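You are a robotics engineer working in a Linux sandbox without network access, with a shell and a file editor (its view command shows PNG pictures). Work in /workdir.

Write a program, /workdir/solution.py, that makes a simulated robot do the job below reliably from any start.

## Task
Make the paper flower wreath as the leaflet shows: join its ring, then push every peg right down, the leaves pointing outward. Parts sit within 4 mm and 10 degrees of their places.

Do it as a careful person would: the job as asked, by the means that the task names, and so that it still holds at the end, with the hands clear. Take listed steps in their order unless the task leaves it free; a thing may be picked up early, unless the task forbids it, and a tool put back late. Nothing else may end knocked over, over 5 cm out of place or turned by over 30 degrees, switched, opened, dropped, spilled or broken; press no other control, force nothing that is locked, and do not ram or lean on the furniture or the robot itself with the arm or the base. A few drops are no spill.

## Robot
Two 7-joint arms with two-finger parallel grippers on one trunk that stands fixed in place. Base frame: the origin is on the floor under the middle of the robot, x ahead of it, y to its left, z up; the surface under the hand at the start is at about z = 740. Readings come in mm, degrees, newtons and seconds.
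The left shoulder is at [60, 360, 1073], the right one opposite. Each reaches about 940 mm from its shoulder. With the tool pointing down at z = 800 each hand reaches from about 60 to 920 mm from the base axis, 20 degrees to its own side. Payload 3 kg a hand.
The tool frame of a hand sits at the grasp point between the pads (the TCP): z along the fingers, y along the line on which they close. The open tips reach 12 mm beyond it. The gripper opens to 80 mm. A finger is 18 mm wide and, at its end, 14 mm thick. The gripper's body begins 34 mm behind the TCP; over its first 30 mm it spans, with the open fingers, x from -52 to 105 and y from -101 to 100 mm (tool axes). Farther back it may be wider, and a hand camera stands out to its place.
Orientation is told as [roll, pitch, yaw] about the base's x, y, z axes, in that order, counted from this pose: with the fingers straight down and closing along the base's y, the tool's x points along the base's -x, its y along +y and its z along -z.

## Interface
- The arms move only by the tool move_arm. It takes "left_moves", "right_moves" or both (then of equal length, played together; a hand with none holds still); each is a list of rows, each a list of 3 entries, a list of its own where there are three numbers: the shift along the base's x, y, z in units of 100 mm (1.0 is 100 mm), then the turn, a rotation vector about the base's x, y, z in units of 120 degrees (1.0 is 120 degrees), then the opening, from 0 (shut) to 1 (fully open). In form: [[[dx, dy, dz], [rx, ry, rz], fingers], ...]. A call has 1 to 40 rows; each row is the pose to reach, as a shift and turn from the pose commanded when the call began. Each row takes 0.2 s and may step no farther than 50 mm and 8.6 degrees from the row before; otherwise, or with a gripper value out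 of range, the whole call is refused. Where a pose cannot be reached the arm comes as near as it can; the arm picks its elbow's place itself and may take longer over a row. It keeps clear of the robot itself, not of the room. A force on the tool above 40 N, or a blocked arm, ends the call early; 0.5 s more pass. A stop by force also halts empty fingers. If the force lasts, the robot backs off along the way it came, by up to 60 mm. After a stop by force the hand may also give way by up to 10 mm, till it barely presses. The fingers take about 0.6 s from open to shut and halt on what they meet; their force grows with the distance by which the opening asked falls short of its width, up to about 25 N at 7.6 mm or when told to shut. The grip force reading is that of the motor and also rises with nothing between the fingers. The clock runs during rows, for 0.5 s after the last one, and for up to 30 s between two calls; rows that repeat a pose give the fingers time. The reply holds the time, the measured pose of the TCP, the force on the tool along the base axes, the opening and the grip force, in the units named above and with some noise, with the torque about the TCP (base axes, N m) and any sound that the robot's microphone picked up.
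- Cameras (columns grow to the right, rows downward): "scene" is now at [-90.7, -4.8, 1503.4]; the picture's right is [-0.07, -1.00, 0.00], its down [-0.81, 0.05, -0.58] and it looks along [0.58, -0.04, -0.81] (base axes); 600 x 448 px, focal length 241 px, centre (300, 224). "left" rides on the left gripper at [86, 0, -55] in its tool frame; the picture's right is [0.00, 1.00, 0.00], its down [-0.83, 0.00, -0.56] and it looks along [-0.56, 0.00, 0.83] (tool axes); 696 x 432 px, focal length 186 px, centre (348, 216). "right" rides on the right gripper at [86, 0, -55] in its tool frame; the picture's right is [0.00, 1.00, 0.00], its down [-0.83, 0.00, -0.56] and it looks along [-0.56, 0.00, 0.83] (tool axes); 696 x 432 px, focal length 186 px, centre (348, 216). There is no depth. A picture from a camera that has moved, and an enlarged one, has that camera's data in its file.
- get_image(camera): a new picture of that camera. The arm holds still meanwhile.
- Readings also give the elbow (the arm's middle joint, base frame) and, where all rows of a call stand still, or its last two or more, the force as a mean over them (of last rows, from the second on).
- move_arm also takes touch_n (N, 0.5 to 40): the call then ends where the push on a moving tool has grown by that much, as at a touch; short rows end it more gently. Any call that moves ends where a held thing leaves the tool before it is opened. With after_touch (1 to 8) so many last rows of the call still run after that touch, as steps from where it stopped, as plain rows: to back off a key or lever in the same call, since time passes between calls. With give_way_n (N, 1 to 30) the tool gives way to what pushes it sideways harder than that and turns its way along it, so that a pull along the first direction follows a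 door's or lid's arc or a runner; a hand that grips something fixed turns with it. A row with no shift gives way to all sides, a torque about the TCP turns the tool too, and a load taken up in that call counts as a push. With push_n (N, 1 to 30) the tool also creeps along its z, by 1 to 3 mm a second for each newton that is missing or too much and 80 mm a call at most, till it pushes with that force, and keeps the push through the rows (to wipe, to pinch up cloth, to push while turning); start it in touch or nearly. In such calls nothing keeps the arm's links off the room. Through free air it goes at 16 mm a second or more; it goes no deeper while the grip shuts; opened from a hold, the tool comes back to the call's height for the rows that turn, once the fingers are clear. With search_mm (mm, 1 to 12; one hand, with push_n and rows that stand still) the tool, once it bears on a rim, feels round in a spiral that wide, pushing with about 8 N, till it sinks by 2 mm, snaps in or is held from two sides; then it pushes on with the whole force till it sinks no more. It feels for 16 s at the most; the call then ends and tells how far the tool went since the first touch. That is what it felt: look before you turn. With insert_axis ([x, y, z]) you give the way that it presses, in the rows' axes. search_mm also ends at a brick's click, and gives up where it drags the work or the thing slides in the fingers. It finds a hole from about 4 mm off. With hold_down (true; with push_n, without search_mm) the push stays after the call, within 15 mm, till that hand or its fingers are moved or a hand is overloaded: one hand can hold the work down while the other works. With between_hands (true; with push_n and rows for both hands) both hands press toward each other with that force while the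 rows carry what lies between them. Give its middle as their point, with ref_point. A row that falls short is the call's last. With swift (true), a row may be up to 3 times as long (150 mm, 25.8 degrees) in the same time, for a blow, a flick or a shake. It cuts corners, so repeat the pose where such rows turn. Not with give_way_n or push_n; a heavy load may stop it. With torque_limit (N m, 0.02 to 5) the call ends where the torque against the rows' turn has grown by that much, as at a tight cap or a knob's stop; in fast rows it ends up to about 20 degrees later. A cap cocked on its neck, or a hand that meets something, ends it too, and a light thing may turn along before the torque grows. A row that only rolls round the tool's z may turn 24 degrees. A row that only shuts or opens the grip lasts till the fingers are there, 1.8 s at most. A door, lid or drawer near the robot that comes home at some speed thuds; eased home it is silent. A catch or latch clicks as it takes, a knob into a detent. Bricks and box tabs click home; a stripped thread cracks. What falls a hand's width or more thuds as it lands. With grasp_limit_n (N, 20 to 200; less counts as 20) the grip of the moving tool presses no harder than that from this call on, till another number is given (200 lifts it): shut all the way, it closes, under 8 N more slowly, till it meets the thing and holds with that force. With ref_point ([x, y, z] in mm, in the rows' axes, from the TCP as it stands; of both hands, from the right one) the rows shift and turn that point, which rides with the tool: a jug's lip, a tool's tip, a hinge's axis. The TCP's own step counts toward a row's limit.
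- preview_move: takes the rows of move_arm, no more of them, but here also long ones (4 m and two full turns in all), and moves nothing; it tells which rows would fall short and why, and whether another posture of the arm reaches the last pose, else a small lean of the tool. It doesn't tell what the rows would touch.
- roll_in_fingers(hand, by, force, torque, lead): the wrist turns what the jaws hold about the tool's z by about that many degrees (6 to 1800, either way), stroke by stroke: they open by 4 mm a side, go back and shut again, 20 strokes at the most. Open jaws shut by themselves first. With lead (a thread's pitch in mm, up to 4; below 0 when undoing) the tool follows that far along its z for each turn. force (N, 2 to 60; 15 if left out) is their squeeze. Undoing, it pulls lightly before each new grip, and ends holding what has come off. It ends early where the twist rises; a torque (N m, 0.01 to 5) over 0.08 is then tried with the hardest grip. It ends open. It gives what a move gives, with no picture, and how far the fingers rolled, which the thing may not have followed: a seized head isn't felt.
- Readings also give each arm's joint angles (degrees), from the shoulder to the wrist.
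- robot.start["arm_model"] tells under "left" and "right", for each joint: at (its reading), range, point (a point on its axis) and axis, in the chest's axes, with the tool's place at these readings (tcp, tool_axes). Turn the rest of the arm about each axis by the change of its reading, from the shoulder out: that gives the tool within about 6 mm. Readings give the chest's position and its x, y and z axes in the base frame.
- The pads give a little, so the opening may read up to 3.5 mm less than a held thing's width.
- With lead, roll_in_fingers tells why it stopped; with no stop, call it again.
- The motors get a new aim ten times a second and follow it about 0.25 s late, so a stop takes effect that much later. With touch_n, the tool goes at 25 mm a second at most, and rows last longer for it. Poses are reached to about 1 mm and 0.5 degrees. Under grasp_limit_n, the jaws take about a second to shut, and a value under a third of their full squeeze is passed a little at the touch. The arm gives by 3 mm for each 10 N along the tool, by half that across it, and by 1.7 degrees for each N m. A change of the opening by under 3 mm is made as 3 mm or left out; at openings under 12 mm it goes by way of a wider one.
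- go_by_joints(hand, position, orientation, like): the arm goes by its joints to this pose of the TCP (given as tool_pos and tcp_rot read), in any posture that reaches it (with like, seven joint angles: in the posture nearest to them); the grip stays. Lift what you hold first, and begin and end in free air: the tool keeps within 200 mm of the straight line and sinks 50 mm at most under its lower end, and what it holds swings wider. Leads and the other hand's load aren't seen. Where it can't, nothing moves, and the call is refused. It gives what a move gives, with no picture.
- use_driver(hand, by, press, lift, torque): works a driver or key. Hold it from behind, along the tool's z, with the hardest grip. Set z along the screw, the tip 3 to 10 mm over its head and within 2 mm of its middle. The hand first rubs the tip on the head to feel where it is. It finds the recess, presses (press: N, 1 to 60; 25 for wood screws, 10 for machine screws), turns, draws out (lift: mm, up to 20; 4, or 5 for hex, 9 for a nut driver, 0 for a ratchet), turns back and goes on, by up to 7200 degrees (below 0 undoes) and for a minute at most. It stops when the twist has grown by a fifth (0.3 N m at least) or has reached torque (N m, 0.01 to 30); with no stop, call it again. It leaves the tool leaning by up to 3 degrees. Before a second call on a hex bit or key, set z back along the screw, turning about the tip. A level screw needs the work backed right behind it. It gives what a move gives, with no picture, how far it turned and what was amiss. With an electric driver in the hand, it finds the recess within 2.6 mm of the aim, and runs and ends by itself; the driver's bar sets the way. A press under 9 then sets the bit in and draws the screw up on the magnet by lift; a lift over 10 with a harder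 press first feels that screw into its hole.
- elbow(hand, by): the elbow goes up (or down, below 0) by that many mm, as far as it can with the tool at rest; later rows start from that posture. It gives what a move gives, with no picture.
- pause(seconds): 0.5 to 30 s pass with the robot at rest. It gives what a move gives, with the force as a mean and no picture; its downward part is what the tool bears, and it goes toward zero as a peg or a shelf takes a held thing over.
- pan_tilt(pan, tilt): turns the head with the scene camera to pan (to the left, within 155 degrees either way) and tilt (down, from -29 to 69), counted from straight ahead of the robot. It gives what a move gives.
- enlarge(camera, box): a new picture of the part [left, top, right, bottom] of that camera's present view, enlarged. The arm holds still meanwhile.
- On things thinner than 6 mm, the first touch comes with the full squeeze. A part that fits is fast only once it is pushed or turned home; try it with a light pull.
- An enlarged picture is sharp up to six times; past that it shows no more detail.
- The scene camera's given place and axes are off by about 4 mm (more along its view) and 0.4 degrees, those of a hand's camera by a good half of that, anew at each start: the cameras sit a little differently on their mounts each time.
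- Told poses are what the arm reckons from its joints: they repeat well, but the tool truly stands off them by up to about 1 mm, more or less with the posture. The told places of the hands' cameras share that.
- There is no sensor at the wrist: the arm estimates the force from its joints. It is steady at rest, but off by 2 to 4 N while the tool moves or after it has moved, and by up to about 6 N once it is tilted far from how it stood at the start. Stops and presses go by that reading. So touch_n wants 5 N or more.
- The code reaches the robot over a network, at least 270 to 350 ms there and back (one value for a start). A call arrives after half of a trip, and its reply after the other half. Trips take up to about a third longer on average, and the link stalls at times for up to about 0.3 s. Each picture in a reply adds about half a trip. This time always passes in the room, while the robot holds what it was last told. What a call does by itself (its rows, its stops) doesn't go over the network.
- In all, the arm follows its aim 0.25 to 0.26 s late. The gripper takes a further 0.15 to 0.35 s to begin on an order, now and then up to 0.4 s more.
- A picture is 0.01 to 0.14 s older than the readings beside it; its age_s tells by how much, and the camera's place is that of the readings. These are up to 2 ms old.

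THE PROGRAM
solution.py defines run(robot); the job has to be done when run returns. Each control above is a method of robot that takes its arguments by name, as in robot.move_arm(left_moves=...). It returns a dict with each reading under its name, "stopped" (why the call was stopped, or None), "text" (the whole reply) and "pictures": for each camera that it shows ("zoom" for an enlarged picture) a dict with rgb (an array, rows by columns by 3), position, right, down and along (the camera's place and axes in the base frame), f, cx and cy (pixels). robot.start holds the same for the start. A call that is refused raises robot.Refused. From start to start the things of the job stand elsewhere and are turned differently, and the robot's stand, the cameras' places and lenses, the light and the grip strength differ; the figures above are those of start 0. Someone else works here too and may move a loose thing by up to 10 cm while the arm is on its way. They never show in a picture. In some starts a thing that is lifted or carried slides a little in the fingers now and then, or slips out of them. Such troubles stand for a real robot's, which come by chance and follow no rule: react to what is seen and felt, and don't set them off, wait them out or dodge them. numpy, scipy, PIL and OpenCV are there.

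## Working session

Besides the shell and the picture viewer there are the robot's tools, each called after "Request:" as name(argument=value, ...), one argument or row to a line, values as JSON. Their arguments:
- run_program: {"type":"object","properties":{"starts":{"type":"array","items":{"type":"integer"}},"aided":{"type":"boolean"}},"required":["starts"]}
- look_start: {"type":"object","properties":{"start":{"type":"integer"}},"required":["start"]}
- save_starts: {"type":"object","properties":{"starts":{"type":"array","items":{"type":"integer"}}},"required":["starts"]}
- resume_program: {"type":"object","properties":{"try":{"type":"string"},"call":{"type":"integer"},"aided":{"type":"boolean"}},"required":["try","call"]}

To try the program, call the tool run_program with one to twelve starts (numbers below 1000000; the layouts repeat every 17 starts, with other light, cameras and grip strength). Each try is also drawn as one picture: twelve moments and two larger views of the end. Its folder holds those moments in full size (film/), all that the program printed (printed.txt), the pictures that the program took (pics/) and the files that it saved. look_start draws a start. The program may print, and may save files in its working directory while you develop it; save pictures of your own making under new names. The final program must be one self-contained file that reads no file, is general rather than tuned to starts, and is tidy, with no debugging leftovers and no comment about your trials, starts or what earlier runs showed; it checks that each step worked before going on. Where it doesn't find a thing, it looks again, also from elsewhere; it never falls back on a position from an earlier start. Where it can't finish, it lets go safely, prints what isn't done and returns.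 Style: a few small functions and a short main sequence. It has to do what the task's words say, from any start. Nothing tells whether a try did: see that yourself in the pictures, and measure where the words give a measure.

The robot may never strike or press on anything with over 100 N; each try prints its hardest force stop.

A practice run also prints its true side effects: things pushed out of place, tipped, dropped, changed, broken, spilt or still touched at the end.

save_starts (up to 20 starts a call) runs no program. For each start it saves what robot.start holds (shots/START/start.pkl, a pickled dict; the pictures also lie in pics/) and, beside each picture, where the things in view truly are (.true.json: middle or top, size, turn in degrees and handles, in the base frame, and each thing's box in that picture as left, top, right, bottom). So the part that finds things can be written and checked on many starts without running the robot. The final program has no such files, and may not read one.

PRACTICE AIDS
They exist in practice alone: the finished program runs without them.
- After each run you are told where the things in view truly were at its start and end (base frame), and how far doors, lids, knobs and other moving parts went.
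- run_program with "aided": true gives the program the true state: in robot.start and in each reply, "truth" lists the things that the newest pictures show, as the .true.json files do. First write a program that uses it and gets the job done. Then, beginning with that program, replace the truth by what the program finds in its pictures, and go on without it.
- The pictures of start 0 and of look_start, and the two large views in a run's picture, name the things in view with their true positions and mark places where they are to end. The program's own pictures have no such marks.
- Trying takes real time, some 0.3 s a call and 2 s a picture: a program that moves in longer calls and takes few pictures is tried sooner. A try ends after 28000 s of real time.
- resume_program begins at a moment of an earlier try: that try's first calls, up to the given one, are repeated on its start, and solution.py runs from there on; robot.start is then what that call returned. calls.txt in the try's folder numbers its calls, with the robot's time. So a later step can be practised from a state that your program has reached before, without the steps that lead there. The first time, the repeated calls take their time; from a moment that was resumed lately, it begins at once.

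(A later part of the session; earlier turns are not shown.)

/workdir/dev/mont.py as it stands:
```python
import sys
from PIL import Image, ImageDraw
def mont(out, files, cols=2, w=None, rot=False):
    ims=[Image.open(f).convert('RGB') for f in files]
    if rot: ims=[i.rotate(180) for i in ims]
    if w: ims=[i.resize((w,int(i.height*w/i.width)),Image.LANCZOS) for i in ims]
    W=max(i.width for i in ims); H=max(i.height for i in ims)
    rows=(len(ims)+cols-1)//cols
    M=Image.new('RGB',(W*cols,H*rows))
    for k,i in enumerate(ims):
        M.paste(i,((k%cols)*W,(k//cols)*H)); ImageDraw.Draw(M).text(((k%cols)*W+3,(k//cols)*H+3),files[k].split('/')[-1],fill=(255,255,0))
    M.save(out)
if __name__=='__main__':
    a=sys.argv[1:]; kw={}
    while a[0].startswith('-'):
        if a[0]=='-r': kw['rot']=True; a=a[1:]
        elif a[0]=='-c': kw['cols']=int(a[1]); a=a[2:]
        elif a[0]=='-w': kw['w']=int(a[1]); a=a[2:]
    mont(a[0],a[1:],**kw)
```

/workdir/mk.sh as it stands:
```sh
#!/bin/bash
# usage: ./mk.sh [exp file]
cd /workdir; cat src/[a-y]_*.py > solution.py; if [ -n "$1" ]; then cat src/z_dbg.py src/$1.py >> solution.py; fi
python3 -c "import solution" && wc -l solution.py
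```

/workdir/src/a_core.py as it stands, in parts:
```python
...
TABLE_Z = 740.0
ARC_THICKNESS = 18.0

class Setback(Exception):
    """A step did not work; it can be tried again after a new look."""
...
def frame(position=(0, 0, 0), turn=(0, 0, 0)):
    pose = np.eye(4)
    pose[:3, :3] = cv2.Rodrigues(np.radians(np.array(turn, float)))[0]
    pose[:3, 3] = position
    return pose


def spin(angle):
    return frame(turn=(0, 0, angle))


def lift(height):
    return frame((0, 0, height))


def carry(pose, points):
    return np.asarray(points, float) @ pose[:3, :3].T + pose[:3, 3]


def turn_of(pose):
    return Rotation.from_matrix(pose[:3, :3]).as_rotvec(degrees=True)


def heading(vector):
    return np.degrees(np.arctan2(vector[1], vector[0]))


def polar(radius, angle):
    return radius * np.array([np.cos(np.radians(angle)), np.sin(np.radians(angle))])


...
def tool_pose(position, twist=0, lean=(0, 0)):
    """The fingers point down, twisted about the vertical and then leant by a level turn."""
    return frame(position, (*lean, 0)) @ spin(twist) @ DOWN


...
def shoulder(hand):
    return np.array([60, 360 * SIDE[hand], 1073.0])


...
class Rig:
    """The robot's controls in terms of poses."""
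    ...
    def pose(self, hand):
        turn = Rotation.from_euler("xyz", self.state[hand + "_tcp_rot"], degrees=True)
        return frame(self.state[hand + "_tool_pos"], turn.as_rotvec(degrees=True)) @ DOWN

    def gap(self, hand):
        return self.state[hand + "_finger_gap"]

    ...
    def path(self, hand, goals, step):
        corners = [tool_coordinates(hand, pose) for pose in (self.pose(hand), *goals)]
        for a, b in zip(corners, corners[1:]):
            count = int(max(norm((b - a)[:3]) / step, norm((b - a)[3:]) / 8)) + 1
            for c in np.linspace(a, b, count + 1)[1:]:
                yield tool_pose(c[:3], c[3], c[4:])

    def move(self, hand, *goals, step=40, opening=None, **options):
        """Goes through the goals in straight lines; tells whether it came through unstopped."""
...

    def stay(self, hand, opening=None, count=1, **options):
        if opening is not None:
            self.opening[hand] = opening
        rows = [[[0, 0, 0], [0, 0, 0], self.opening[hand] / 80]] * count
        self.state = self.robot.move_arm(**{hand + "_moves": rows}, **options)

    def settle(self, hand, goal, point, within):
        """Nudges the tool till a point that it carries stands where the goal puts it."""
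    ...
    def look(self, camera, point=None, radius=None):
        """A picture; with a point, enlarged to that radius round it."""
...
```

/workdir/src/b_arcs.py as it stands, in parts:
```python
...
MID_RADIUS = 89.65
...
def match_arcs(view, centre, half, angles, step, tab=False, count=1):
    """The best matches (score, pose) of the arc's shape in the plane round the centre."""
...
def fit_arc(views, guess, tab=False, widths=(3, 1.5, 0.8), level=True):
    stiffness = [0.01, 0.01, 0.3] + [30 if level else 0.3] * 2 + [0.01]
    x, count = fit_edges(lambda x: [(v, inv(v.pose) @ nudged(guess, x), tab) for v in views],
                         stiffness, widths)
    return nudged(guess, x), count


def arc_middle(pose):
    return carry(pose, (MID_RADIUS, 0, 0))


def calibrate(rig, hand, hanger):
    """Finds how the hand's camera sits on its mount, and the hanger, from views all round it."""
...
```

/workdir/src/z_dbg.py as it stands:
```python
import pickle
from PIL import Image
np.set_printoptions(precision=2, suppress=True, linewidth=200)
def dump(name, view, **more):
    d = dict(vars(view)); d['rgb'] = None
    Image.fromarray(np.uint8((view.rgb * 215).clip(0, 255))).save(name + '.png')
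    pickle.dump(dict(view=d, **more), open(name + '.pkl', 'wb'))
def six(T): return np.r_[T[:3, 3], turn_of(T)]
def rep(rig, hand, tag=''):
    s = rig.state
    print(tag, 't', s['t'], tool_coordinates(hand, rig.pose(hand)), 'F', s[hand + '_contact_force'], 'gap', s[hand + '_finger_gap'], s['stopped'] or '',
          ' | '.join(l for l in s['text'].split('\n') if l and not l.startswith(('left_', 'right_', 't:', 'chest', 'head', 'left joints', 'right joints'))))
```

Request:
run_program(
  starts=[0],
)

```text
start 0: the program ran to its end; ended at 44 s after 18 calls; force stops 0; side effects: none; picture: runs/014_start0/film.png
truly, at the start (base frame, mm): wreath arc middle [325.0, -320.0, 758.0], turned -90.0 degrees; wreath arc middle [400.0, -320.0, 758.0], turned -90.0 degrees; wreath arc middle [475.0, -320.0, 758.0], turned -90.0 degrees; leaf sprig middle [571.0, 356.0, 764.0], turned 101.0 degrees; leaf sprig middle [660.0, 307.0, 749.0], turned 176.0 degrees; leaf sprig middle [621.0, -183.0, 754.0], turned -25.0 degrees; leaf sprig middle [580.0, -438.0, 754.0], turned -175.0 degrees; paper zinnia middle [325.0, 340.0, 772.0], turned -90.0 degrees; paper marigold middle [325.0, 262.0, 772.0], turned -90.0 degrees; paper zinnia middle [403.0, 340.0, 772.0], turned -90.0 degrees; paper marigold middle [325.0, 184.0, 772.0], turned -90.0 degrees; paper zinnia middle [403.0, 184.0, 772.0], turned -90.0 degrees; paper marigold middle [403.0, 262.0, 772.0], turned -90.0 degrees; paper zinnia middle [481.0, 262.0, 772.0], turned -90.0 degrees; paper marigold middle [300.0, 71.0, 771.0], turned -49.0 degrees; ribbon bow middle [487.0, 381.0, 766.0], turned -107.0 degrees
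truly, at the end (base frame, mm): wreath arc middle [325.0, -320.0, 758.0], turned -90.0 degrees; wreath arc middle [400.0, -320.0, 758.0], turned -90.0 degrees; wreath arc middle [475.0, -320.0, 758.0], turned -90.0 degrees; leaf sprig middle [571.0, 356.0, 764.0], turned 101.0 degrees; leaf sprig middle [660.0, 307.0, 749.0], turned 176.0 degrees; leaf sprig middle [621.0, -183.0, 754.0], turned -25.0 degrees; leaf sprig middle [580.0, -438.0, 754.0], turned -175.0 degrees; paper zinnia middle [325.0, 340.0, 772.0], turned -90.0 degrees; paper marigold middle [325.0, 262.0, 772.0], turned -90.0 degrees; paper zinnia middle [403.0, 340.0, 772.0], turned -90.0 degrees; paper marigold middle [325.0, 184.0, 772.0], turned -90.0 degrees; paper zinnia middle [403.0, 184.0, 772.0], turned -90.0 degrees; paper marigold middle [403.0, 262.0, 772.0], turned -90.0 degrees; paper zinnia middle [481.0, 262.0, 772.0], turned -90.0 degrees; paper marigold middle [300.0, 71.0, 771.0], turned -49.0 degrees; ribbon bow middle [487.0, 381.0, 766.0], turned -107.0 degrees
pile 5.2 [ 396. -321.  850.   84.    0.   -0.] [ 29.  -6. -24. 167.  -7.  18. -73.] [113.0, -369.1, 1395.1] 
180 8.4 [368. -16. 850. 180.  -0.  -0.] [  49.   10.   -1.  145.    0.   25. -132.] [150.0, -258.0, 1370.0] 
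elbow 11.2 [367. -15. 850. 180.  -0.  -0.] [ 128.   42.  -74.  140.   62.   46. -173.] [-15.0, -132.2, 1294.2] 
264 14.7 [367. -16. 851. 264.   0.  -0.] [  23.   11.   24.  145.  -11.   25. -208.] [170.0, -277.0, 1369.2] 
830 15.8 [367. -16. 830. 264.   0.  -0.] [  24.   14.   22.  144.  -14.   23. -206.] [187.0, -269.0, 1359.8] 
820 16.8 [367. -16. 820. 264.   0.  -0.] [  25.   16.   21.  144.  -16.   21. -204.] [194.9, -264.9, 1354.9] 
850 17.8 [367. -16. 850. 264.   0.  -0.] [  22.   11.   25.  145.  -11.   25. -208.] [171.0, -277.9, 1369.1] 
back 21.5 [368. -16. 850. 180.   0.   0.] [  32.   10.   15.  145.   -6.   25. -127.] [163.0, -269.9, 1369.0] 
pile 24.7 [ 596. -320.  851.   84.    0.   -0.] [ 17.  20. -12. 130.   8.  31. -85.] [239.0, -324.3, 1344.0] 
180 28.2 [567. -15. 849. 181.  -0.  -0.] [  23.   30.   11.  113.   -9.   38. -140.] [260.9, -256.1, 1308.0] 
elbow 30.4 [568. -16. 849. 180.  -0.  -0.] [ -21.   53.   62.  109.  -58.   57. -112.] [344.1, -392.0, 1231.2] 
264 33.8 [567. -16. 850. -96.  -0.   0.] [ -26.   61.   69.  108.  -66.   64. -192.] [355.9, -416.9, 1199.1] 
830 34.9 [567. -16. 829. -96.  -0.   0.] [ -24.   62.   67.  108.  -68.   62. -191.] [360.0, -413.1, 1190.0] 
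820 36.1 [567. -16. 820. -96.  -0.   0.] [ -24.   64.   67.  108.  -69.   62. -191.] [363.1, -414.0, 1182.9] 
850 37.1 [567. -17. 850. -96.  -0.   0.] [ -26.   61.   69.  108.  -67.   64. -192.] [356.0, -417.1, 1199.1] 
back 40.8 [567. -16. 850. 180.  -0.   0.] [ -21.   53.   62.  109.  -57.   57. -112.] [343.2, -391.0, 1232.9] 
pile 44.4 [ 399. -320.  851.   84.   -0.   -0.] [-103.   18.   98.  164.  -46.   26.  -45.] [119.9, -463.9, 1377.0]
```

Request:
run_program(
  starts=[0],
)

```text
start 0: the program crashed; ended at 81 s after 56 calls; force stops 0; side effects: wreath arc is still touched; picture: runs/015_start0/film.png
truly, at the start (base frame, mm): wreath arc middle [325.0, -320.0, 758.0], turned -90.0 degrees; wreath arc middle [400.0, -320.0, 758.0], turned -90.0 degrees; wreath arc middle [475.0, -320.0, 758.0], turned -90.0 degrees; leaf sprig middle [571.0, 356.0, 764.0], turned 101.0 degrees; leaf sprig middle [660.0, 307.0, 749.0], turned 176.0 degrees; leaf sprig middle [621.0, -183.0, 754.0], turned -25.0 degrees; leaf sprig middle [580.0, -438.0, 754.0], turned -175.0 degrees; paper zinnia middle [325.0, 340.0, 772.0], turned -90.0 degrees; paper marigold middle [325.0, 262.0, 772.0], turned -90.0 degrees; paper zinnia middle [403.0, 340.0, 772.0], turned -90.0 degrees; paper marigold middle [325.0, 184.0, 772.0], turned -90.0 degrees; paper zinnia middle [403.0, 184.0, 772.0], turned -90.0 degrees; paper marigold middle [403.0, 262.0, 772.0], turned -90.0 degrees; paper zinnia middle [481.0, 262.0, 772.0], turned -90.0 degrees; paper marigold middle [300.0, 71.0, 771.0], turned -49.0 degrees; ribbon bow middle [487.0, 381.0, 766.0], turned -107.0 degrees
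truly, at the end (base frame, mm): wreath arc middle [460.0, 53.0, 758.0], turned 0.0 degrees; wreath arc middle [365.0, -15.0, 775.0], turned 78.0 degrees; wreath arc middle [475.0, -320.0, 758.0], turned -90.0 degrees; leaf sprig middle [571.0, 356.0, 764.0], turned 101.0 degrees; leaf sprig middle [660.0, 307.0, 749.0], turned 176.0 degrees; leaf sprig middle [621.0, -183.0, 754.0], turned -25.0 degrees; leaf sprig middle [580.0, -438.0, 754.0], turned -175.0 degrees; paper zinnia middle [325.0, 340.0, 772.0], turned -90.0 degrees; paper marigold middle [325.0, 262.0, 772.0], turned -90.0 degrees; paper zinnia middle [403.0, 340.0, 772.0], turned -90.0 degrees; paper marigold middle [325.0, 184.0, 772.0], turned -90.0 degrees; paper zinnia middle [403.0, 184.0, 772.0], turned -90.0 degrees; paper marigold middle [403.0, 262.0, 772.0], turned -90.0 degrees; paper zinnia middle [481.0, 262.0, 772.0], turned -90.0 degrees; paper marigold middle [300.0, 71.0, 771.0], turned -49.0 degrees; ribbon bow middle [487.0, 381.0, 766.0], turned -107.0 degrees
cal 793 [455.84 -25.28 768.83  -0.     0.19   0.13] [ 0.28  1.17 -3.7   0.17  0.03  0.03]
a1 0 86 76  now [-15.41  11.97  25.52  -0.15  -0.14  -0.11] pitch 0.3 0.5
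a1 1 106 75 6s [-0.17  0.24 19.92] now [-0.23  0.11 15.23 -0.24 -0.09 -0.1 ] pitch 0.4 0.8
down t 42.7 [464.2   65.1  767.4  174.3   -0.05   0.51] F [-4.3, 0.6, 2.3] gap 46.6  
after 192 [ 0.55 -0.25 -0.43 -0.37  0.1   0.04]
a2 0 83 48  now [-59.06  21.4   45.13  -0.14   0.76 -18.47] pitch 0.4 -0.7
a2 1 100 68 7s [ 0.08  0.14 19.99] now [ -0.47   0.14  18.43  -1.     1.08 -15.62] pitch 0.9 3.5
Traceback (most recent call last):
  File "solution.py", line 411, in run
    held, mate = peck(rig, h, held, mate, k == 1, True, 2.5 * (k == 3), f'a{k}')
                 ~~~~^^^^^^^^^^^^^^^^^^^^^^^^^^^^^^^^^^^^^^^^^^^^^^^^^^^^^^^^^^^
  File "solution.py", line 388, in peck
    raise Setback()
<run_path>.Setback
```

```bash
cd /workdir; tail -17 runs/015_start0/spy.txt | head -8 | cut -c1-600
```

```text
40 move_arm 64.2 ('r', 1, [355.2, -15.1, 791.1], [1.3, -0.8, -111.8], [-1.1, -0.3, 1.1], 46.2, [-112, -20, 165, 144, 13, 17, -207]) 
41 move_arm 65.4 ('r', 1, [353.3, -9.7, 789.2], [1.2, -0.9, -111.8], [-0.8, 0.5, 0.2], 46.2, [-112, -21, 165, 144, 13, 17, -207]) 
42 move_arm 66.4 ('r', 1, [352.2, -8.1, 788.3], [1.3, -0.8, -111.8], [-1.5, -0.6, 0.4], 46.2, [-111, -21, 165, 144, 14, 17, -207]) 
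43 move_arm 67.4 ('r', 1, [352.0, -6.8, 788.3], [1.2, -0.8, -111.7], [-1.0, -0.8, 0.9], 46.2, [-111, -21, 165, 144, 14, 17, -207]) 
44 move_arm 68.6 ('r', 2, [352.1, -6.9, 785.4], [1.3, -0.6, -111.7], [-2.2, -1.6, 3.5], 46.2, [-111, -21, 165, 144, 15, 16, -208]) 
45 enlarge None 
46 move_arm 70.3 ('r', 1, [352.2, -6.9, 788.1], [1.2, -0.9, -111.8], [-2.0, -0.6, 0.3], 46.2, [-111, -21, 164, 144, 14, 17, -207]) 
47 move_arm 71.4 ('r', 2, [354.9, -8.4, 789.3], [2.0, -1.6, -108.2], [-2.4, -0.3, 0.6], 46.2, [-110, -21, 163, 143, 12, 18, -209]) right hand out of reach, approached as far as the arm can: row 1 (row 1: joint 3, 7 at its end (1 is at the shoulder); short by 6.0 mm and 5.0 degrees)
```

```bash
cd /workdir
python3 - <<'E'
s=open('/workdir/src/a_core.py').read()
a=s.index('    def stay(')
s=s[:a]+'''    def unwind(self, hand):
        """Brings a wound-up shoulder back to its plain posture, well above the table."""
        joints = np.array(self.state[hand + "_joint angles"])
        if abs(joints[2]) < 90:
            return
        here = self.pose(hand)
        self.move(hand, lift(max(0, 960 - here[2, 3])) @ here)
        like = [heading(here[:3, 3] - shoulder(hand)), 10, 0, joints[3], 0, *joints[5:]]
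        try:
            self.state = self.robot.go_by_joints(hand=hand, position=self.state[hand + "_tool_pos"],
                                                 orientation=self.state[hand + "_tcp_rot"], like=like)
        except self.robot.Refused:
            pass
        self.move(hand, here)

    def travel(self, hand, goal, opening=None):
        """Up, across and down to the goal."""
        here = self.pose(hand)
        above = [lift(max(0, CLEAR_Z - pose[2, 3])) @ pose for pose in (here, goal)]
        through = self.move(hand, *above, opening=opening)
        self.unwind(hand)
        if not (through and self.move(hand, goal, step=20) and self.is_at(hand, goal)):
            raise Setback(f"the {hand} hand did not get to {goal[:3, 3].round()}")

    def is_at(self, hand, goal):
        off = inv(goal) @ self.pose(hand)
        return norm(off[:3, 3]) < 4 and norm(turn_of(off)) < 3

'''+s[a:]
s=s.replace('ARC_THICKNESS = 18.0','CLEAR_Z = 850.0\nARC_THICKNESS = 18.0')
s=s.replace('''        for a, b in zip(corners, corners[1:]):
            count''','''        for a, b in zip(corners, corners[1:]):
            if len(goals) > 1 and norm(b - a) < 1e-6:
                continue
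            count''')
open('/workdir/src/a_core.py','w').write(s)
E
cat > src/c_ring.py <<'E'
# ------------------------------------------------------------------ joining the ring

DOVETAIL = spin(39) @ frame((MID_RADIUS, 9, 0))
SOCKET = spin(-90) @ DOVETAIL
NEXT_ARC = DOVETAIL @ frame((0, 0.45, 0)) @ inv(DOVETAIL) @ spin(90)
ARC_GRIP = {"socket": spin(-22.9) @ tool_pose((MID_RADIUS, 0, -1), 90),
            "dovetail": spin(10.9) @ tool_pose((MID_RADIUS, 0, -1), -90)}
ARC_END = {"socket": SOCKET, "dovetail": DOVETAIL}
ARC_PLACE = {"socket": NEXT_ARC, "dovetail": inv(NEXT_ARC)}
ARC_OPENING = 56


def joint_offset(arc, mate, end):
    """How far an arc's end is from its place in the mate: outward, along the ring, up."""
    return (inv(mate @ ARC_PLACE[end] @ ARC_END[end]) @ arc @ ARC_END[end])[:3, 3]


def is_entered(arc, mate, end):
    offset = joint_offset(arc, mate, end)
    return norm(offset[:2]) < 2.5 and offset[2] < ARC_THICKNESS - 1.3


def see_arc(rig, hand, guesses, end, tab=False):
    """The pose of the arc that lies near one of the guesses, or None."""
    guess = guesses[0]
    rig.travel(hand, tool_pose(arc_middle(guess) + (0, 0, 65), heading((guess @ ARC_GRIP[end])[:, 0]) + 180))
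    view = rig.look(hand, arc_middle(guess), 100)
    angles = heading(guess[:, 0]) + np.arange(-21, 22, 3)
    matched = match_arcs(view, arc_middle(guess), 25, angles, 1.5, tab)[0][1]
    arc, count = max((fit_arc([view], g, tab, level=False) for g in (*guesses, matched)), key=lambda f: f[1])
    note("see_arc", count, six(arc), view=view, arcs=[arc])
    return arc if count > 90 else None


def grip_arc(rig, hand, arc, end):
    """Takes the arc with the hand's camera over that end; gives its pose in the tool's frame."""
    grip = arc @ ARC_GRIP[end]
    rig.move(hand, lift(25) @ grip, opening=ARC_OPENING)
    if not rig.move(hand, grip, step=5, touch_n=10):
        raise Setback("the fingers met something beside the arc")
    rig.stay(hand, 0)
    if not 43 < rig.gap(hand) < 51:
        raise Setback("the fingers missed the arc")
    return inv(rig.pose(hand)) @ arc


def enter_joint(rig, hand, held, mate, end, tab, slope):
    """Sets the held arc's end into the mate's, with light taps till it sinks.

    The arc's other end is kept higher by the slope. Gives the held arc and the mate as last seen.
    """
    place, tip = ARC_PLACE[end], ARC_END[end]
    raised = frame(tip[:3, 3], (slope if end == "socket" else -slope, 0, 0)) @ frame(-tip[:3, 3])
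    for tap in range(20):
        view = rig.look(hand, (mate @ place @ tip)[:3, 3], 55)
        arc, count = fit_arc([view], rig.pose(hand) @ held, widths=(4, 2, 0.7), level=False)
        seen, mate_count = fit_arc([view], mate, tab, widths=(1, 0.6) if tap else (3, 1.5, 0.6))
        note("tap", tap, count, mate_count, joint_offset(arc, seen, end), turn_of(inv(rig.pose(hand)) @ arc @ ARC_GRIP[end]), view=view, arcs=[arc, seen])
        if count < 45 or mate_count < 25 or rig.gap(hand) < 43:
            raise Setback("lost sight of the joint")
        held, mate = inv(rig.pose(hand)) @ arc, seen
        if is_entered(arc, mate, end):
            return held, mate
        if norm(turn_of(held @ ARC_GRIP[end])) > 12:
            break
        rig.move(hand, lift(max(0, ARC_THICKNESS + 2.5 - joint_offset(arc, mate, end)[2]) + 1.5) @ rig.pose(hand))
        rig.settle(hand, lift(ARC_THICKNESS + 1.5) @ mate @ place @ raised @ inv(held), (held @ tip)[:3, 3], 0.3)
        rig.move(hand, lift(-4) @ rig.pose(hand), step=2.1)
    raise Setback("the joint did not go together")


def let_go(rig, hand, opening, height=40):
    rig.stay(hand, opening)
    rig.move(hand, lift(height) @ rig.pose(hand), step=15)


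def set_arc(rig, hand, ring, arc, end):
    """Takes the arc, joins that end to the ring, and lets it down; gives where it was left."""
    k = 0 if end == "dovetail" else len(ring) - 1
    closing = len(ring) == 3 and end == "socket"
    held = grip_arc(rig, hand, arc, end)
    if end == "socket":
        rig.travel(hand, lift(26) @ ring[k] @ NEXT_ARC @ frame((0, 15, 0)) @ inv(held))
    held, ring[k] = enter_joint(rig, hand, held, ring[k], end, k == 0,
                                2.5 if closing else -3 if end == "dovetail" else 0)
    if closing:
        miss = carry(ring[0] @ inv(NEXT_ARC) - rig.pose(hand) @ held, DOVETAIL[:3, 3])
        rig.move(hand, frame((*miss[:2], 0)) @ rig.pose(hand))
        rig.move(hand, lift(-3) @ rig.pose(hand))
    else:
        seat = ring[k] @ ARC_PLACE[end] @ inv(held)
        rig.move(hand, lift(8) @ seat, lift(-2) @ seat, step=3, touch_n=12)
    arc = rig.pose(hand) @ held
    let_go(rig, hand, ARC_OPENING)
    return arc


E
cat >> src/z_dbg.py <<'E'
NOTES = [0]
def note(tag, *a, view=None, **more):
    NOTES[0] += 1
    if view is not None: dump(f'n{NOTES[0]:03d}_{tag}', view, **more)
    print(NOTES[0], tag, *[np.round(x, 2) if isinstance(x, (float, np.floating)) else x for x in a], file=LOG, flush=True)
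LOG = open('log.txt', 'a') if __name__ != 'solution' and __name__ != '__main__' else None
E
cat > src/exp1.py <<'E'
def run(robot):
    robot = Spy(robot); rig = Rig(robot)
    rig.move('left', tool_pose((380, 360, 1220))); rig.move('right', tool_pose((380, -330, 1220)))
    rig.state = robot.pan_tilt(pan=0, tilt=50)
    rig.look('scene')
    v = rig.look('scene', (560, -100, 767), 300)
    sc, hanger = match_arcs(v, (640, 50, 767), (200, 200), range(-15, 16, 5), 2.5, True)[0]
    arcs = match_arcs(v, (500, -250, 767), (250, 150), range(-15, 16, 5), 2.5, False, 3)
    h = 'right'
    hanger, n = calibrate(rig, h, hanger); note('cal', n, six(hanger), six(rig.error[h]))
    arcs = sorted([lift(hanger[2, 3] - 767) @ a for s, a in arcs], key=lambda a: a[0, 3]); ring = [hanger]
    try:
        for k in (1, 2, 3):
            if k == 3: ring[0] = see_arc(rig, h, [ring[0]], 'socket', True)
            arc = see_arc(rig, h, [arcs[k - 1]], 'socket')
            arc = set_arc(rig, h, ring, arc, 'socket')
            if k == 3:
                arc = see_arc(rig, h, [arc, ring[-1] @ NEXT_ARC], 'dovetail'); note('ends', joint_offset(arc, ring[-1], 'socket'), joint_offset(arc, ring[0], 'dovetail'))
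                arc = set_arc(rig, h, ring, arc, 'dovetail')
            arc = see_arc(rig, h, [arc], 'socket'); note('ends', joint_offset(arc, ring[-1], 'socket'), joint_offset(arc, ring[0], 'dovetail'))
            ring.append(arc)
    except Setback as e: print(e)
    print(robot.n, [six(a) for a in ring])
E
./mk.sh exp1
```

```text
525 solution.py
```

Request:
run_program(
  starts=[0,1],
)

```text
start 0: the program ran to its end; ended at 29 s after 18 calls; force stops 0; side effects: wreath arc is still touched; picture: runs/016_start0/film.png
truly, at the start (base frame, mm): wreath arc middle [325.0, -320.0, 758.0], turned -90.0 degrees; wreath arc middle [400.0, -320.0, 758.0], turned -90.0 degrees; wreath arc middle [475.0, -320.0, 758.0], turned -90.0 degrees; leaf sprig middle [571.0, 356.0, 764.0], turned 101.0 degrees; leaf sprig middle [660.0, 307.0, 749.0], turned 176.0 degrees; leaf sprig middle [621.0, -183.0, 754.0], turned -25.0 degrees; leaf sprig middle [580.0, -438.0, 754.0], turned -175.0 degrees; paper zinnia middle [325.0, 340.0, 772.0], turned -90.0 degrees; paper marigold middle [325.0, 262.0, 772.0], turned -90.0 degrees; paper zinnia middle [403.0, 340.0, 772.0], turned -90.0 degrees; paper marigold middle [325.0, 184.0, 772.0], turned -90.0 degrees; paper zinnia middle [403.0, 184.0, 772.0], turned -90.0 degrees; paper marigold middle [403.0, 262.0, 772.0], turned -90.0 degrees; paper zinnia middle [481.0, 262.0, 772.0], turned -90.0 degrees; paper marigold middle [300.0, 71.0, 771.0], turned -49.0 degrees; ribbon bow middle [487.0, 381.0, 766.0], turned -107.0 degrees
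truly, at the end (base frame, mm): wreath arc middle [325.0, -320.0, 758.0], turned -90.0 degrees; wreath arc middle [400.0, -320.0, 758.0], turned -90.0 degrees; wreath arc middle [475.0, -320.0, 758.0], turned -90.0 degrees; leaf sprig middle [571.0, 356.0, 764.0], turned 101.0 degrees; leaf sprig middle [660.0, 307.0, 749.0], turned 176.0 degrees; leaf sprig middle [621.0, -183.0, 754.0], turned -25.0 degrees; leaf sprig middle [580.0, -438.0, 754.0], turned -175.0 degrees; paper zinnia middle [325.0, 340.0, 772.0], turned -90.0 degrees; paper marigold middle [325.0, 262.0, 772.0], turned -90.0 degrees; paper zinnia middle [403.0, 340.0, 772.0], turned -90.0 degrees; paper marigold middle [325.0, 184.0, 772.0], turned -90.0 degrees; paper zinnia middle [403.0, 184.0, 772.0], turned -90.0 degrees; paper marigold middle [403.0, 262.0, 772.0], turned -90.0 degrees; paper zinnia middle [481.0, 262.0, 772.0], turned -90.0 degrees; paper marigold middle [300.0, 71.0, 771.0], turned -49.0 degrees; ribbon bow middle [487.0, 381.0, 766.0], turned -107.0 degrees
the fingers met something beside the arc
18 [array([455.79, -25.25, 768.76,  -0.  ,   0.09,   0.13])]

start 1: the program ran to its end; ended at 29 s after 18 calls; force stops 0; side effects: wreath arc is still touched; picture: runs/016_start1/film.png
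truly, at the start (base frame, mm): wreath arc middle [325.0, -320.0, 758.0], turned -90.0 degrees; wreath arc middle [400.0, -320.0, 758.0], turned -90.0 degrees; wreath arc middle [475.0, -320.0, 758.0], turned -90.0 degrees; leaf sprig middle [560.0, 324.0, 764.0], turned 57.0 degrees; leaf sprig middle [739.0, 342.0, 749.0], turned 8.0 degrees; leaf sprig middle [619.0, -237.0, 760.0], turned 177.0 degrees; leaf sprig middle [590.0, -404.0, 758.0], turned -158.0 degrees; paper zinnia middle [295.0, 373.0, 766.0], turned -157.0 degrees; paper marigold middle [325.0, 262.0, 772.0], turned -90.0 degrees; paper zinnia middle [403.0, 340.0, 772.0], turned -90.0 degrees; paper marigold middle [351.0, 168.0, 771.0], turned 148.0 degrees; paper zinnia middle [297.0, 75.0, 771.0], turned 35.0 degrees; paper marigold middle [403.0, 262.0, 772.0], turned -90.0 degrees; paper zinnia middle [481.0, 262.0, 772.0], turned -90.0 degrees; paper marigold middle [443.0, 166.0, 771.0], turned -136.0 degrees; ribbon bow middle [481.0, 340.0, 767.0], turned -90.0 degrees
truly, at the end (base frame, mm): wreath arc middle [325.0, -320.0, 758.0], turned -90.0 degrees; wreath arc middle [400.0, -319.0, 758.0], turned -90.0 degrees; wreath arc middle [475.0, -320.0, 758.0], turned -90.0 degrees; leaf sprig middle [560.0, 324.0, 764.0], turned 57.0 degrees; leaf sprig middle [739.0, 342.0, 749.0], turned 8.0 degrees; leaf sprig middle [619.0, -237.0, 760.0], turned 177.0 degrees; leaf sprig middle [590.0, -404.0, 758.0], turned -158.0 degrees; paper zinnia middle [295.0, 373.0, 766.0], turned -157.0 degrees; paper marigold middle [325.0, 262.0, 772.0], turned -90.0 degrees; paper zinnia middle [403.0, 340.0, 772.0], turned -90.0 degrees; paper marigold middle [351.0, 168.0, 771.0], turned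 148.0 degrees; paper zinnia middle [297.0, 75.0, 771.0], turned 35.0 degrees; paper marigold middle [403.0, 262.0, 772.0], turned -90.0 degrees; paper zinnia middle [481.0, 262.0, 772.0], turned -90.0 degrees; paper marigold middle [443.0, 166.0, 771.0], turned -136.0 degrees; ribbon bow middle [481.0, 340.0, 767.0], turned -90.0 degrees
the fingers met something beside the arc
18 [array([454.98, -25.95, 769.6 ,  -0.14,   0.17,   0.2 ])]
```

```bash
cd /workdir; sed -i 's/^ARC_OPENING = 56/ARC_OPENING = 53/' src/c_ring.py; sed -i 's/key=lambda a: a\[0, 3\]/key=lambda a: -a[0, 3]/' src/exp1.py; ./mk.sh exp1
```

```text
525 solution.py
```

Request:
run_program(
  starts=[0,1],
)

```text
start 0: the program ran to its end; ended at 217 s after 168 calls; force stops 0; side effects: wreath arc is still touched; picture: runs/017_start0/film.png
truly, at the start (base frame, mm): wreath arc middle [325.0, -320.0, 758.0], turned -90.0 degrees; wreath arc middle [400.0, -320.0, 758.0], turned -90.0 degrees; wreath arc middle [475.0, -320.0, 758.0], turned -90.0 degrees; leaf sprig middle [571.0, 356.0, 764.0], turned 101.0 degrees; leaf sprig middle [660.0, 307.0, 749.0], turned 176.0 degrees; leaf sprig middle [621.0, -183.0, 754.0], turned -25.0 degrees; leaf sprig middle [580.0, -438.0, 754.0], turned -175.0 degrees; paper zinnia middle [325.0, 340.0, 772.0], turned -90.0 degrees; paper marigold middle [325.0, 262.0, 772.0], turned -90.0 degrees; paper zinnia middle [403.0, 340.0, 772.0], turned -90.0 degrees; paper marigold middle [325.0, 184.0, 772.0], turned -90.0 degrees; paper zinnia middle [403.0, 184.0, 772.0], turned -90.0 degrees; paper marigold middle [403.0, 262.0, 772.0], turned -90.0 degrees; paper zinnia middle [481.0, 262.0, 772.0], turned -90.0 degrees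; paper marigold middle [300.0, 71.0, 771.0], turned -49.0 degrees; ribbon bow middle [487.0, 381.0, 766.0], turned -107.0 degrees
truly, at the end (base frame, mm): wreath arc middle [450.0, -101.0, 777.0], turned 180.0 degrees; wreath arc middle [378.0, -19.0, 758.0], turned 89.0 degrees; wreath arc middle [460.0, 53.0, 758.0], turned 0.0 degrees; leaf sprig middle [570.0, 356.0, 764.0], turned 101.0 degrees; leaf sprig middle [660.0, 307.0, 749.0], turned 176.0 degrees; leaf sprig middle [621.0, -183.0, 754.0], turned -25.0 degrees; leaf sprig middle [580.0, -438.0, 754.0], turned -175.0 degrees; paper zinnia middle [325.0, 340.0, 772.0], turned -90.0 degrees; paper marigold middle [325.0, 262.0, 772.0], turned -90.0 degrees; paper zinnia middle [403.0, 340.0, 772.0], turned -90.0 degrees; paper marigold middle [325.0, 184.0, 772.0], turned -90.0 degrees; paper zinnia middle [403.0, 184.0, 772.0], turned -90.0 degrees; paper marigold middle [403.0, 262.0, 772.0], turned -90.0 degrees; paper zinnia middle [481.0, 262.0, 772.0], turned -90.0 degrees; paper marigold middle [300.0, 71.0, 771.0], turned -49.0 degrees; ribbon bow middle [487.0, 381.0, 766.0], turned -107.0 degrees
the joint did not go together
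168 [array([456.17, -25.47, 768.36,  -0.05,   0.05,   0.19]), array([455.4 , -24.76, 768.16,  -0.16,   0.05,  89.89]), array([455.23, -24.59, 768.55,  -0.31,  -0.06, 180.  ])]

start 1: the program ran to its end; ended at 197 s after 130 calls; force stops 0; side effects: none; picture: runs/017_start1/film.png
truly, at the start (base frame, mm): wreath arc middle [325.0, -320.0, 758.0], turned -90.0 degrees; wreath arc middle [400.0, -320.0, 758.0], turned -90.0 degrees; wreath arc middle [475.0, -320.0, 758.0], turned -90.0 degrees; leaf sprig middle [560.0, 324.0, 764.0], turned 57.0 degrees; leaf sprig middle [739.0, 342.0, 749.0], turned 8.0 degrees; leaf sprig middle [619.0, -237.0, 760.0], turned 177.0 degrees; leaf sprig middle [590.0, -404.0, 758.0], turned -158.0 degrees; paper zinnia middle [295.0, 373.0, 766.0], turned -157.0 degrees; paper marigold middle [325.0, 262.0, 772.0], turned -90.0 degrees; paper zinnia middle [403.0, 340.0, 772.0], turned -90.0 degrees; paper marigold middle [351.0, 168.0, 771.0], turned 148.0 degrees; paper zinnia middle [297.0, 75.0, 771.0], turned 35.0 degrees; paper marigold middle [403.0, 262.0, 772.0], turned -90.0 degrees; paper zinnia middle [481.0, 262.0, 772.0], turned -90.0 degrees; paper marigold middle [443.0, 166.0, 771.0], turned -136.0 degrees; ribbon bow middle [481.0, 340.0, 767.0], turned -90.0 degrees
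truly, at the end (base frame, mm): wreath arc middle [452.0, -105.0, 758.0], turned -179.0 degrees; wreath arc middle [378.0, -25.0, 758.0], turned 90.0 degrees; wreath arc middle [459.0, 50.0, 758.0], turned 1.0 degrees; leaf sprig middle [560.0, 324.0, 764.0], turned 57.0 degrees; leaf sprig middle [739.0, 342.0, 749.0], turned 8.0 degrees; leaf sprig middle [619.0, -237.0, 760.0], turned 177.0 degrees; leaf sprig middle [590.0, -404.0, 758.0], turned -158.0 degrees; paper zinnia middle [295.0, 373.0, 766.0], turned -157.0 degrees; paper marigold middle [325.0, 262.0, 772.0], turned -90.0 degrees; paper zinnia middle [403.0, 340.0, 772.0], turned -90.0 degrees; paper marigold middle [351.0, 168.0, 771.0], turned 148.0 degrees; paper zinnia middle [297.0, 75.0, 771.0], turned 35.0 degrees; paper marigold middle [403.0, 262.0, 772.0], turned -90.0 degrees; paper zinnia middle [481.0, 262.0, 772.0], turned -90.0 degrees; paper marigold middle [443.0, 166.0, 771.0], turned -136.0 degrees; ribbon bow middle [481.0, 340.0, 767.0], turned -90.0 degrees
130 [array([455.72, -29.25, 768.02,  -0.02,  -0.01,   0.87]), array([453.81, -25.45, 768.  ,   0.15,   0.18,  90.04]), array([ 453.32,  -25.54,  767.38,   -0.26,   -0.32, -179.77]), array([454.4 , -28.89, 768.03,  -0.15,  -0.14, -88.75])]
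```

```bash
cd /workdir; cut -c1-110 runs/017_start0/log.txt; cut -c1-110 runs/017_start1/log.txt
```

```text
1 cal 810 [455.8  -25.3  768.28  -0.     0.06   0.17] [ 0.35  0.65 -3.52  0.05  0.02 -0.02]
2 see_arc 200 [ 399.01 -315.32  768.22   -0.05    0.07    0.17]
3 tap 0 62 76 [-10.81   9.54  26.22] [-0.24  0.37 -0.74]
4 tap 1 104 53 [-0.12 -0.03 15.46] [-0.08  0.31 -0.57]
5 see_arc 194 [455.87 -24.66 768.19  -0.16   0.05  89.99]
6 ends [ 0.16 -0.3   0.21] [-179.57  -17.28   -0.07]
7 see_arc 200 [ 323.92 -315.22  768.55   -0.02    0.12    0.2 ]
8 tap 0 65 80 [-11.61   9.08  25.26] [ 0.09  0.43 -0.25]
9 tap 1 93 70 [ 0.07  1.19 16.51] [ 0.18  0.21 -0.21]
10 see_arc 193 [455.23 -24.59 768.55  -0.31  -0.06 180.  ]
11 ends [ 0.22 -0.26  0.45] [-81.47 -98.52   0.24]
12 see_arc 187 [456.17 -25.47 768.36  -0.05   0.05   0.19]
13 see_arc 200 [ 248.97 -315.28  768.29   -0.05    0.06    0.15]
14 tap 0 64 84 [-12.26  10.4   25.8 ] [ 0.18  0.16 -0.63]
15 tap 1 86 67 [-0.3   0.98 18.2 ] [ 0.38  1.05 -0.47]
16 tap 2 89 66 [-0.61  0.11 18.39] [ 0.46  1.2  -0.37]
17 tap 3 100 64 [-0.56  0.41 18.22] [ 0.58  2.62 -0.43]
18 tap 4 101 62 [-0.37  0.39 18.22] [ 0.48  3.92 -0.39]
19 tap 5 109 63 [-0.56  0.53 18.16] [ 0.46  5.38 -0.4 ]
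20 tap 6 110 63 [ 0.12  0.96 18.36] [ 0.35  5.95 -0.4 ]
21 tap 7 124 62 [-0.04  1.25 18.2 ] [ 0.29  7.21 -0.37]
22 tap 8 132 61 [-0.2   0.74 18.3 ] [ 0.21  8.26 -0.26]
23 tap 9 145 60 [-0.8   0.37 18.19] [ 0.11  9.73 -0.33]
24 tap 10 143 61 [ 0.05  0.83 18.26] [ 0.07 10.33 -0.28]
25 tap 11 145 61 [ 0.09  0.69 18.23] [-0.08 11.29 -0.24]
26 tap 12 141 60 [-0.44  0.29 18.13] [-0.17 12.99 -0.29]
1 cal 792 [454.94 -25.81 768.4   -0.21   0.05   0.06] [-1.07  1.29  1.71 -0.06 -0.32  0.01]
2 see_arc 202 [ 398.03 -315.94  768.16   -0.02   -0.04    0.04]
3 tap 0 57 75 [-11.58  10.23  25.96] [-0.24  0.1  -0.69]
4 tap 1 99 43 [ 0.   -0.18 15.33] [-0.14  0.18 -0.5 ]
5 see_arc 191 [453.65 -25.81 768.5    0.15   0.18  90.08]
6 ends [-0.78  0.13  0.02] [-180.29  -18.      0.36]
7 see_arc 202 [ 322.69 -315.86  767.95   -0.02    0.02    0.04]
8 tap 0 62 79 [-11.19  12.36  27.15] [-0.04 -0.03 -0.53]
9 tap 1 85 63 [ 0.11 -0.18 15.9 ] [-0.01 -0.16 -0.36]
10 see_arc 190 [ 453.28  -25.75  768.2    -0.26   -0.32 -179.83]
11 ends [ 0.08  0.36 -0.05] [-82.1  -99.28  -0.2 ]
12 see_arc 185 [454.34 -26.61 767.96  -0.02  -0.01   0.4 ]
13 see_arc 201 [ 247.84 -316.05  768.23    0.01    0.02    0.03]
14 tap 0 65 82 [-10.32  11.51  26.07] [ 0.31  0.   -0.58]
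15 tap 1 90 63 [-0.37  0.18 18.19] [ 0.19  1.19 -0.49]
16 tap 2 100 64 [ 0.56  0.26 15.35] [ 0.27  1.18 -0.54]
17 see_arc 178 [453.72 -30.04 793.82  10.1    5.28 -89.65]
18 ends [ 1.55  2.37 11.82] [ 1.95 -2.14 18.32]
19 tap 0 91 79 [ 1.69 -2.73 17.08] [ 0.25 -0.7   0.19]
20 tap 1 90 78 [-0.08 -0.53 18.09] [0.15 0.19 0.13]
21 tap 2 96 78 [-0.2  -0.62 15.65] [0.15 0.26 0.07]
22 see_arc 151 [454.4  -28.89 768.03  -0.15  -0.14 -88.75]
23 ends [1.11 4.42 0.45] [-1.19  0.27  0.17]
```

```bash
cd /workdir; python3 - <<'E'
s=open('/workdir/src/c_ring.py').read()
s=s.replace("DOVETAIL = spin(39) @ frame((MID_RADIUS, 9, 0))","DOVETAIL = spin(39) @ frame((MID_RADIUS, 9, -ARC_THICKNESS))")
s=s.replace('''        rig.move(hand, lift(max(0, ARC_THICKNESS + 2.5 - joint_offset(arc, mate, end)[2]) + 1.5) @ rig.pose(hand))
''','''        rig.move(hand, lift(4 if tap else 1) @ rig.pose(hand))
''')
open('/workdir/src/c_ring.py','w').write(s)
E
cat > src/exp2.py <<'E'
def run(robot):
    robot = Spy(robot); rig = Rig(robot); h = 'left'
    rig.move('right', tool_pose((380, -330, 1220)))
    hanger, n = calibrate(rig, h, frame((456, -25, 767)))
    def F(): return rig.state[h + '_contact_force']
    def probe(goal, zs, tag):
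        s = tag + ' '
        for z in zs:
            rig.state = robot.move_arm(left_moves=[[[0, 0, (z - probe.z) / 100], [0, 0, 0], 0]] * 3); probe.z = z
            d = (rig.pose(h) - goal)[:3, 3]; s += f'{z}:{d[2]:.1f}/{F()[2]:.0f} '
        print(s, d[:2], np.round(F()[:2]), rig.gap(h))
    # marigold
    rig.travel(h, tool_pose((403, 262, 784)), opening=62); rig.stay(h, 0)
    goal = tool_pose(carry(hanger, (*polar(MID_RADIUS, 20), 784 - 750)))   # tip on the top face
    for off in (0, 1.2, 2.2):
        hanger = fit_arc([rig.look(h, arc_middle(hanger), 70)], hanger, True)[0] if off else hanger
        goal = tool_pose(carry(hanger, (*polar(MID_RADIUS, 20), 784 - 750)))
        g = frame((0, off, 0)) @ goal
        rig.travel(h, lift(4) @ g); rig.settle(h, lift(4) @ g, (0, 0, 34), .3); probe.z = 4
        probe(goal, (0, -2, -4, -6, -8, -10, -12, -14, -16, -18) if not off else (0, -2, -4, -7), f'mar{off}')
        if off == 0: dump('mar_in', rig.look(h, goal[:3, 3], 70))
        probe(goal, (-14, -12, -9, -4, 2) if not off else (4,), ' out')
        rig.move(h, lift(30) @ goal); dump(f'mar{off}', rig.look(h, goal[:3, 3], 70))
        print('hanger', six(fit_arc([rig.look(h, arc_middle(hanger), 70)], hanger, True)[0]))
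E
./mk.sh exp2
```

```text
526 solution.py
```

Request:
run_program(
  starts=[0],
)

```text
start 0: the program ran to its end; ended at 88 s after 66 calls; force stops 0; side effects: wreath marigold is still touched; picture: runs/018_start0/film.png
truly, at the start (base frame, mm): wreath arc middle [325.0, -320.0, 758.0], turned -90.0 degrees; wreath arc middle [400.0, -320.0, 758.0], turned -90.0 degrees; wreath arc middle [475.0, -320.0, 758.0], turned -90.0 degrees; leaf sprig middle [571.0, 356.0, 764.0], turned 101.0 degrees; leaf sprig middle [660.0, 307.0, 749.0], turned 176.0 degrees; leaf sprig middle [621.0, -183.0, 754.0], turned -25.0 degrees; leaf sprig middle [580.0, -438.0, 754.0], turned -175.0 degrees; paper zinnia middle [325.0, 340.0, 772.0], turned -90.0 degrees; paper marigold middle [325.0, 262.0, 772.0], turned -90.0 degrees; paper zinnia middle [403.0, 340.0, 772.0], turned -90.0 degrees; paper marigold middle [325.0, 184.0, 772.0], turned -90.0 degrees; paper zinnia middle [403.0, 184.0, 772.0], turned -90.0 degrees; paper marigold middle [403.0, 262.0, 772.0], turned -90.0 degrees; paper zinnia middle [481.0, 262.0, 772.0], turned -90.0 degrees; paper marigold middle [300.0, 71.0, 771.0], turned -49.0 degrees; ribbon bow middle [487.0, 381.0, 766.0], turned -107.0 degrees
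truly, at the end (base frame, mm): wreath arc middle [325.0, -320.0, 758.0], turned -90.0 degrees; wreath arc middle [400.0, -320.0, 758.0], turned -90.0 degrees; wreath arc middle [475.0, -320.0, 758.0], turned -90.0 degrees; leaf sprig middle [571.0, 356.0, 764.0], turned 101.0 degrees; leaf sprig middle [660.0, 307.0, 749.0], turned 176.0 degrees; leaf sprig middle [621.0, -183.0, 754.0], turned -25.0 degrees; leaf sprig middle [580.0, -438.0, 754.0], turned -175.0 degrees; paper zinnia middle [325.0, 340.0, 772.0], turned -90.0 degrees; paper marigold middle [325.0, 262.0, 772.0], turned -90.0 degrees; paper zinnia middle [403.0, 340.0, 772.0], turned -90.0 degrees; paper marigold middle [325.0, 184.0, 772.0], turned -90.0 degrees; paper zinnia middle [403.0, 184.0, 772.0], turned -90.0 degrees; paper marigold middle [539.0, 8.0, 820.0], turned -89.0 degrees; paper zinnia middle [481.0, 262.0, 772.0], turned -90.0 degrees; paper marigold middle [300.0, 71.0, 771.0], turned -49.0 degrees; ribbon bow middle [487.0, 381.0, 766.0], turned -107.0 degrees
mar0 0:-0.2/1 -2:-2.3/2 -4:-4.2/1 -6:-6.3/1 -8:-8.2/1 -10:-10.1/1 -12:-12.1/0 -14:-13.5/1 -16:-13.5/4 -18:-13.5/8  [0.35 0.52] [0. 3.] 45.9
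 out -14:-13.5/4 -12:-12.4/-0 -9:-9.2/-1 -4:-4.0/-2 2:1.6/-1  [-0.45 -0.18] [-0.  0.] 45.9
hanger [454.62 -24.22 766.96   0.     0.    -0.19]
mar1.2 0:-0.6/0 -2:-2.1/1 -4:-4.3/-0 -7:-6.9/-1  [0.32 1.64] [1. 0.] 45.9
 out 4:4.0/-2  [0.02 1.44] [0. 3.] 45.9
hanger [454.53 -21.63 766.9    0.     0.    -0.53]
mar2.2 0:-0.4/-1 -2:-0.5/4 -4:-0.5/8 -7:-0.6/13  [0.64 1.56] [-1.  3.] 45.9
 out 4:3.4/-2  [-0.26  2.76] [0. 0.] 45.9
hanger [454.56 -21.55 767.13   0.     0.    -0.56]
```

```bash
cd /workdir
ls runs/005_start0/*.png | xargs -n1 basename | tr '\n' ' '; python3 - <<'E'
from PIL import Image
fs=['spr0_z','spr90_z','spr_own_z','bow0_z','bow90_z','bow_own_z']
import subprocess
subprocess.run(['python3','dev/mont.py','-r','-c','3','-w','640','/tmp/a.png']+[f'runs/005_start0/{f}.png' for f in fs+['mar0_z','zin0_z','zin_own_z']])
E
```

```text
bow0.png bow0_z.png bow90.png bow90_z.png bow_own.png bow_own_z.png film.png grip0.png grip0_z.png grip90.png grip90_z.png grip90_zz.png mar0.png mar0_z.png mar90.png mar90_z.png mar_own.png mar_own_z.png spr0.png spr0_z.png spr90.png spr90_z.png spr_own.png spr_own_z.png zin0.png zin0_z.png zin90.png zin90_z.png zin_own.png zin_own_z.png 
```

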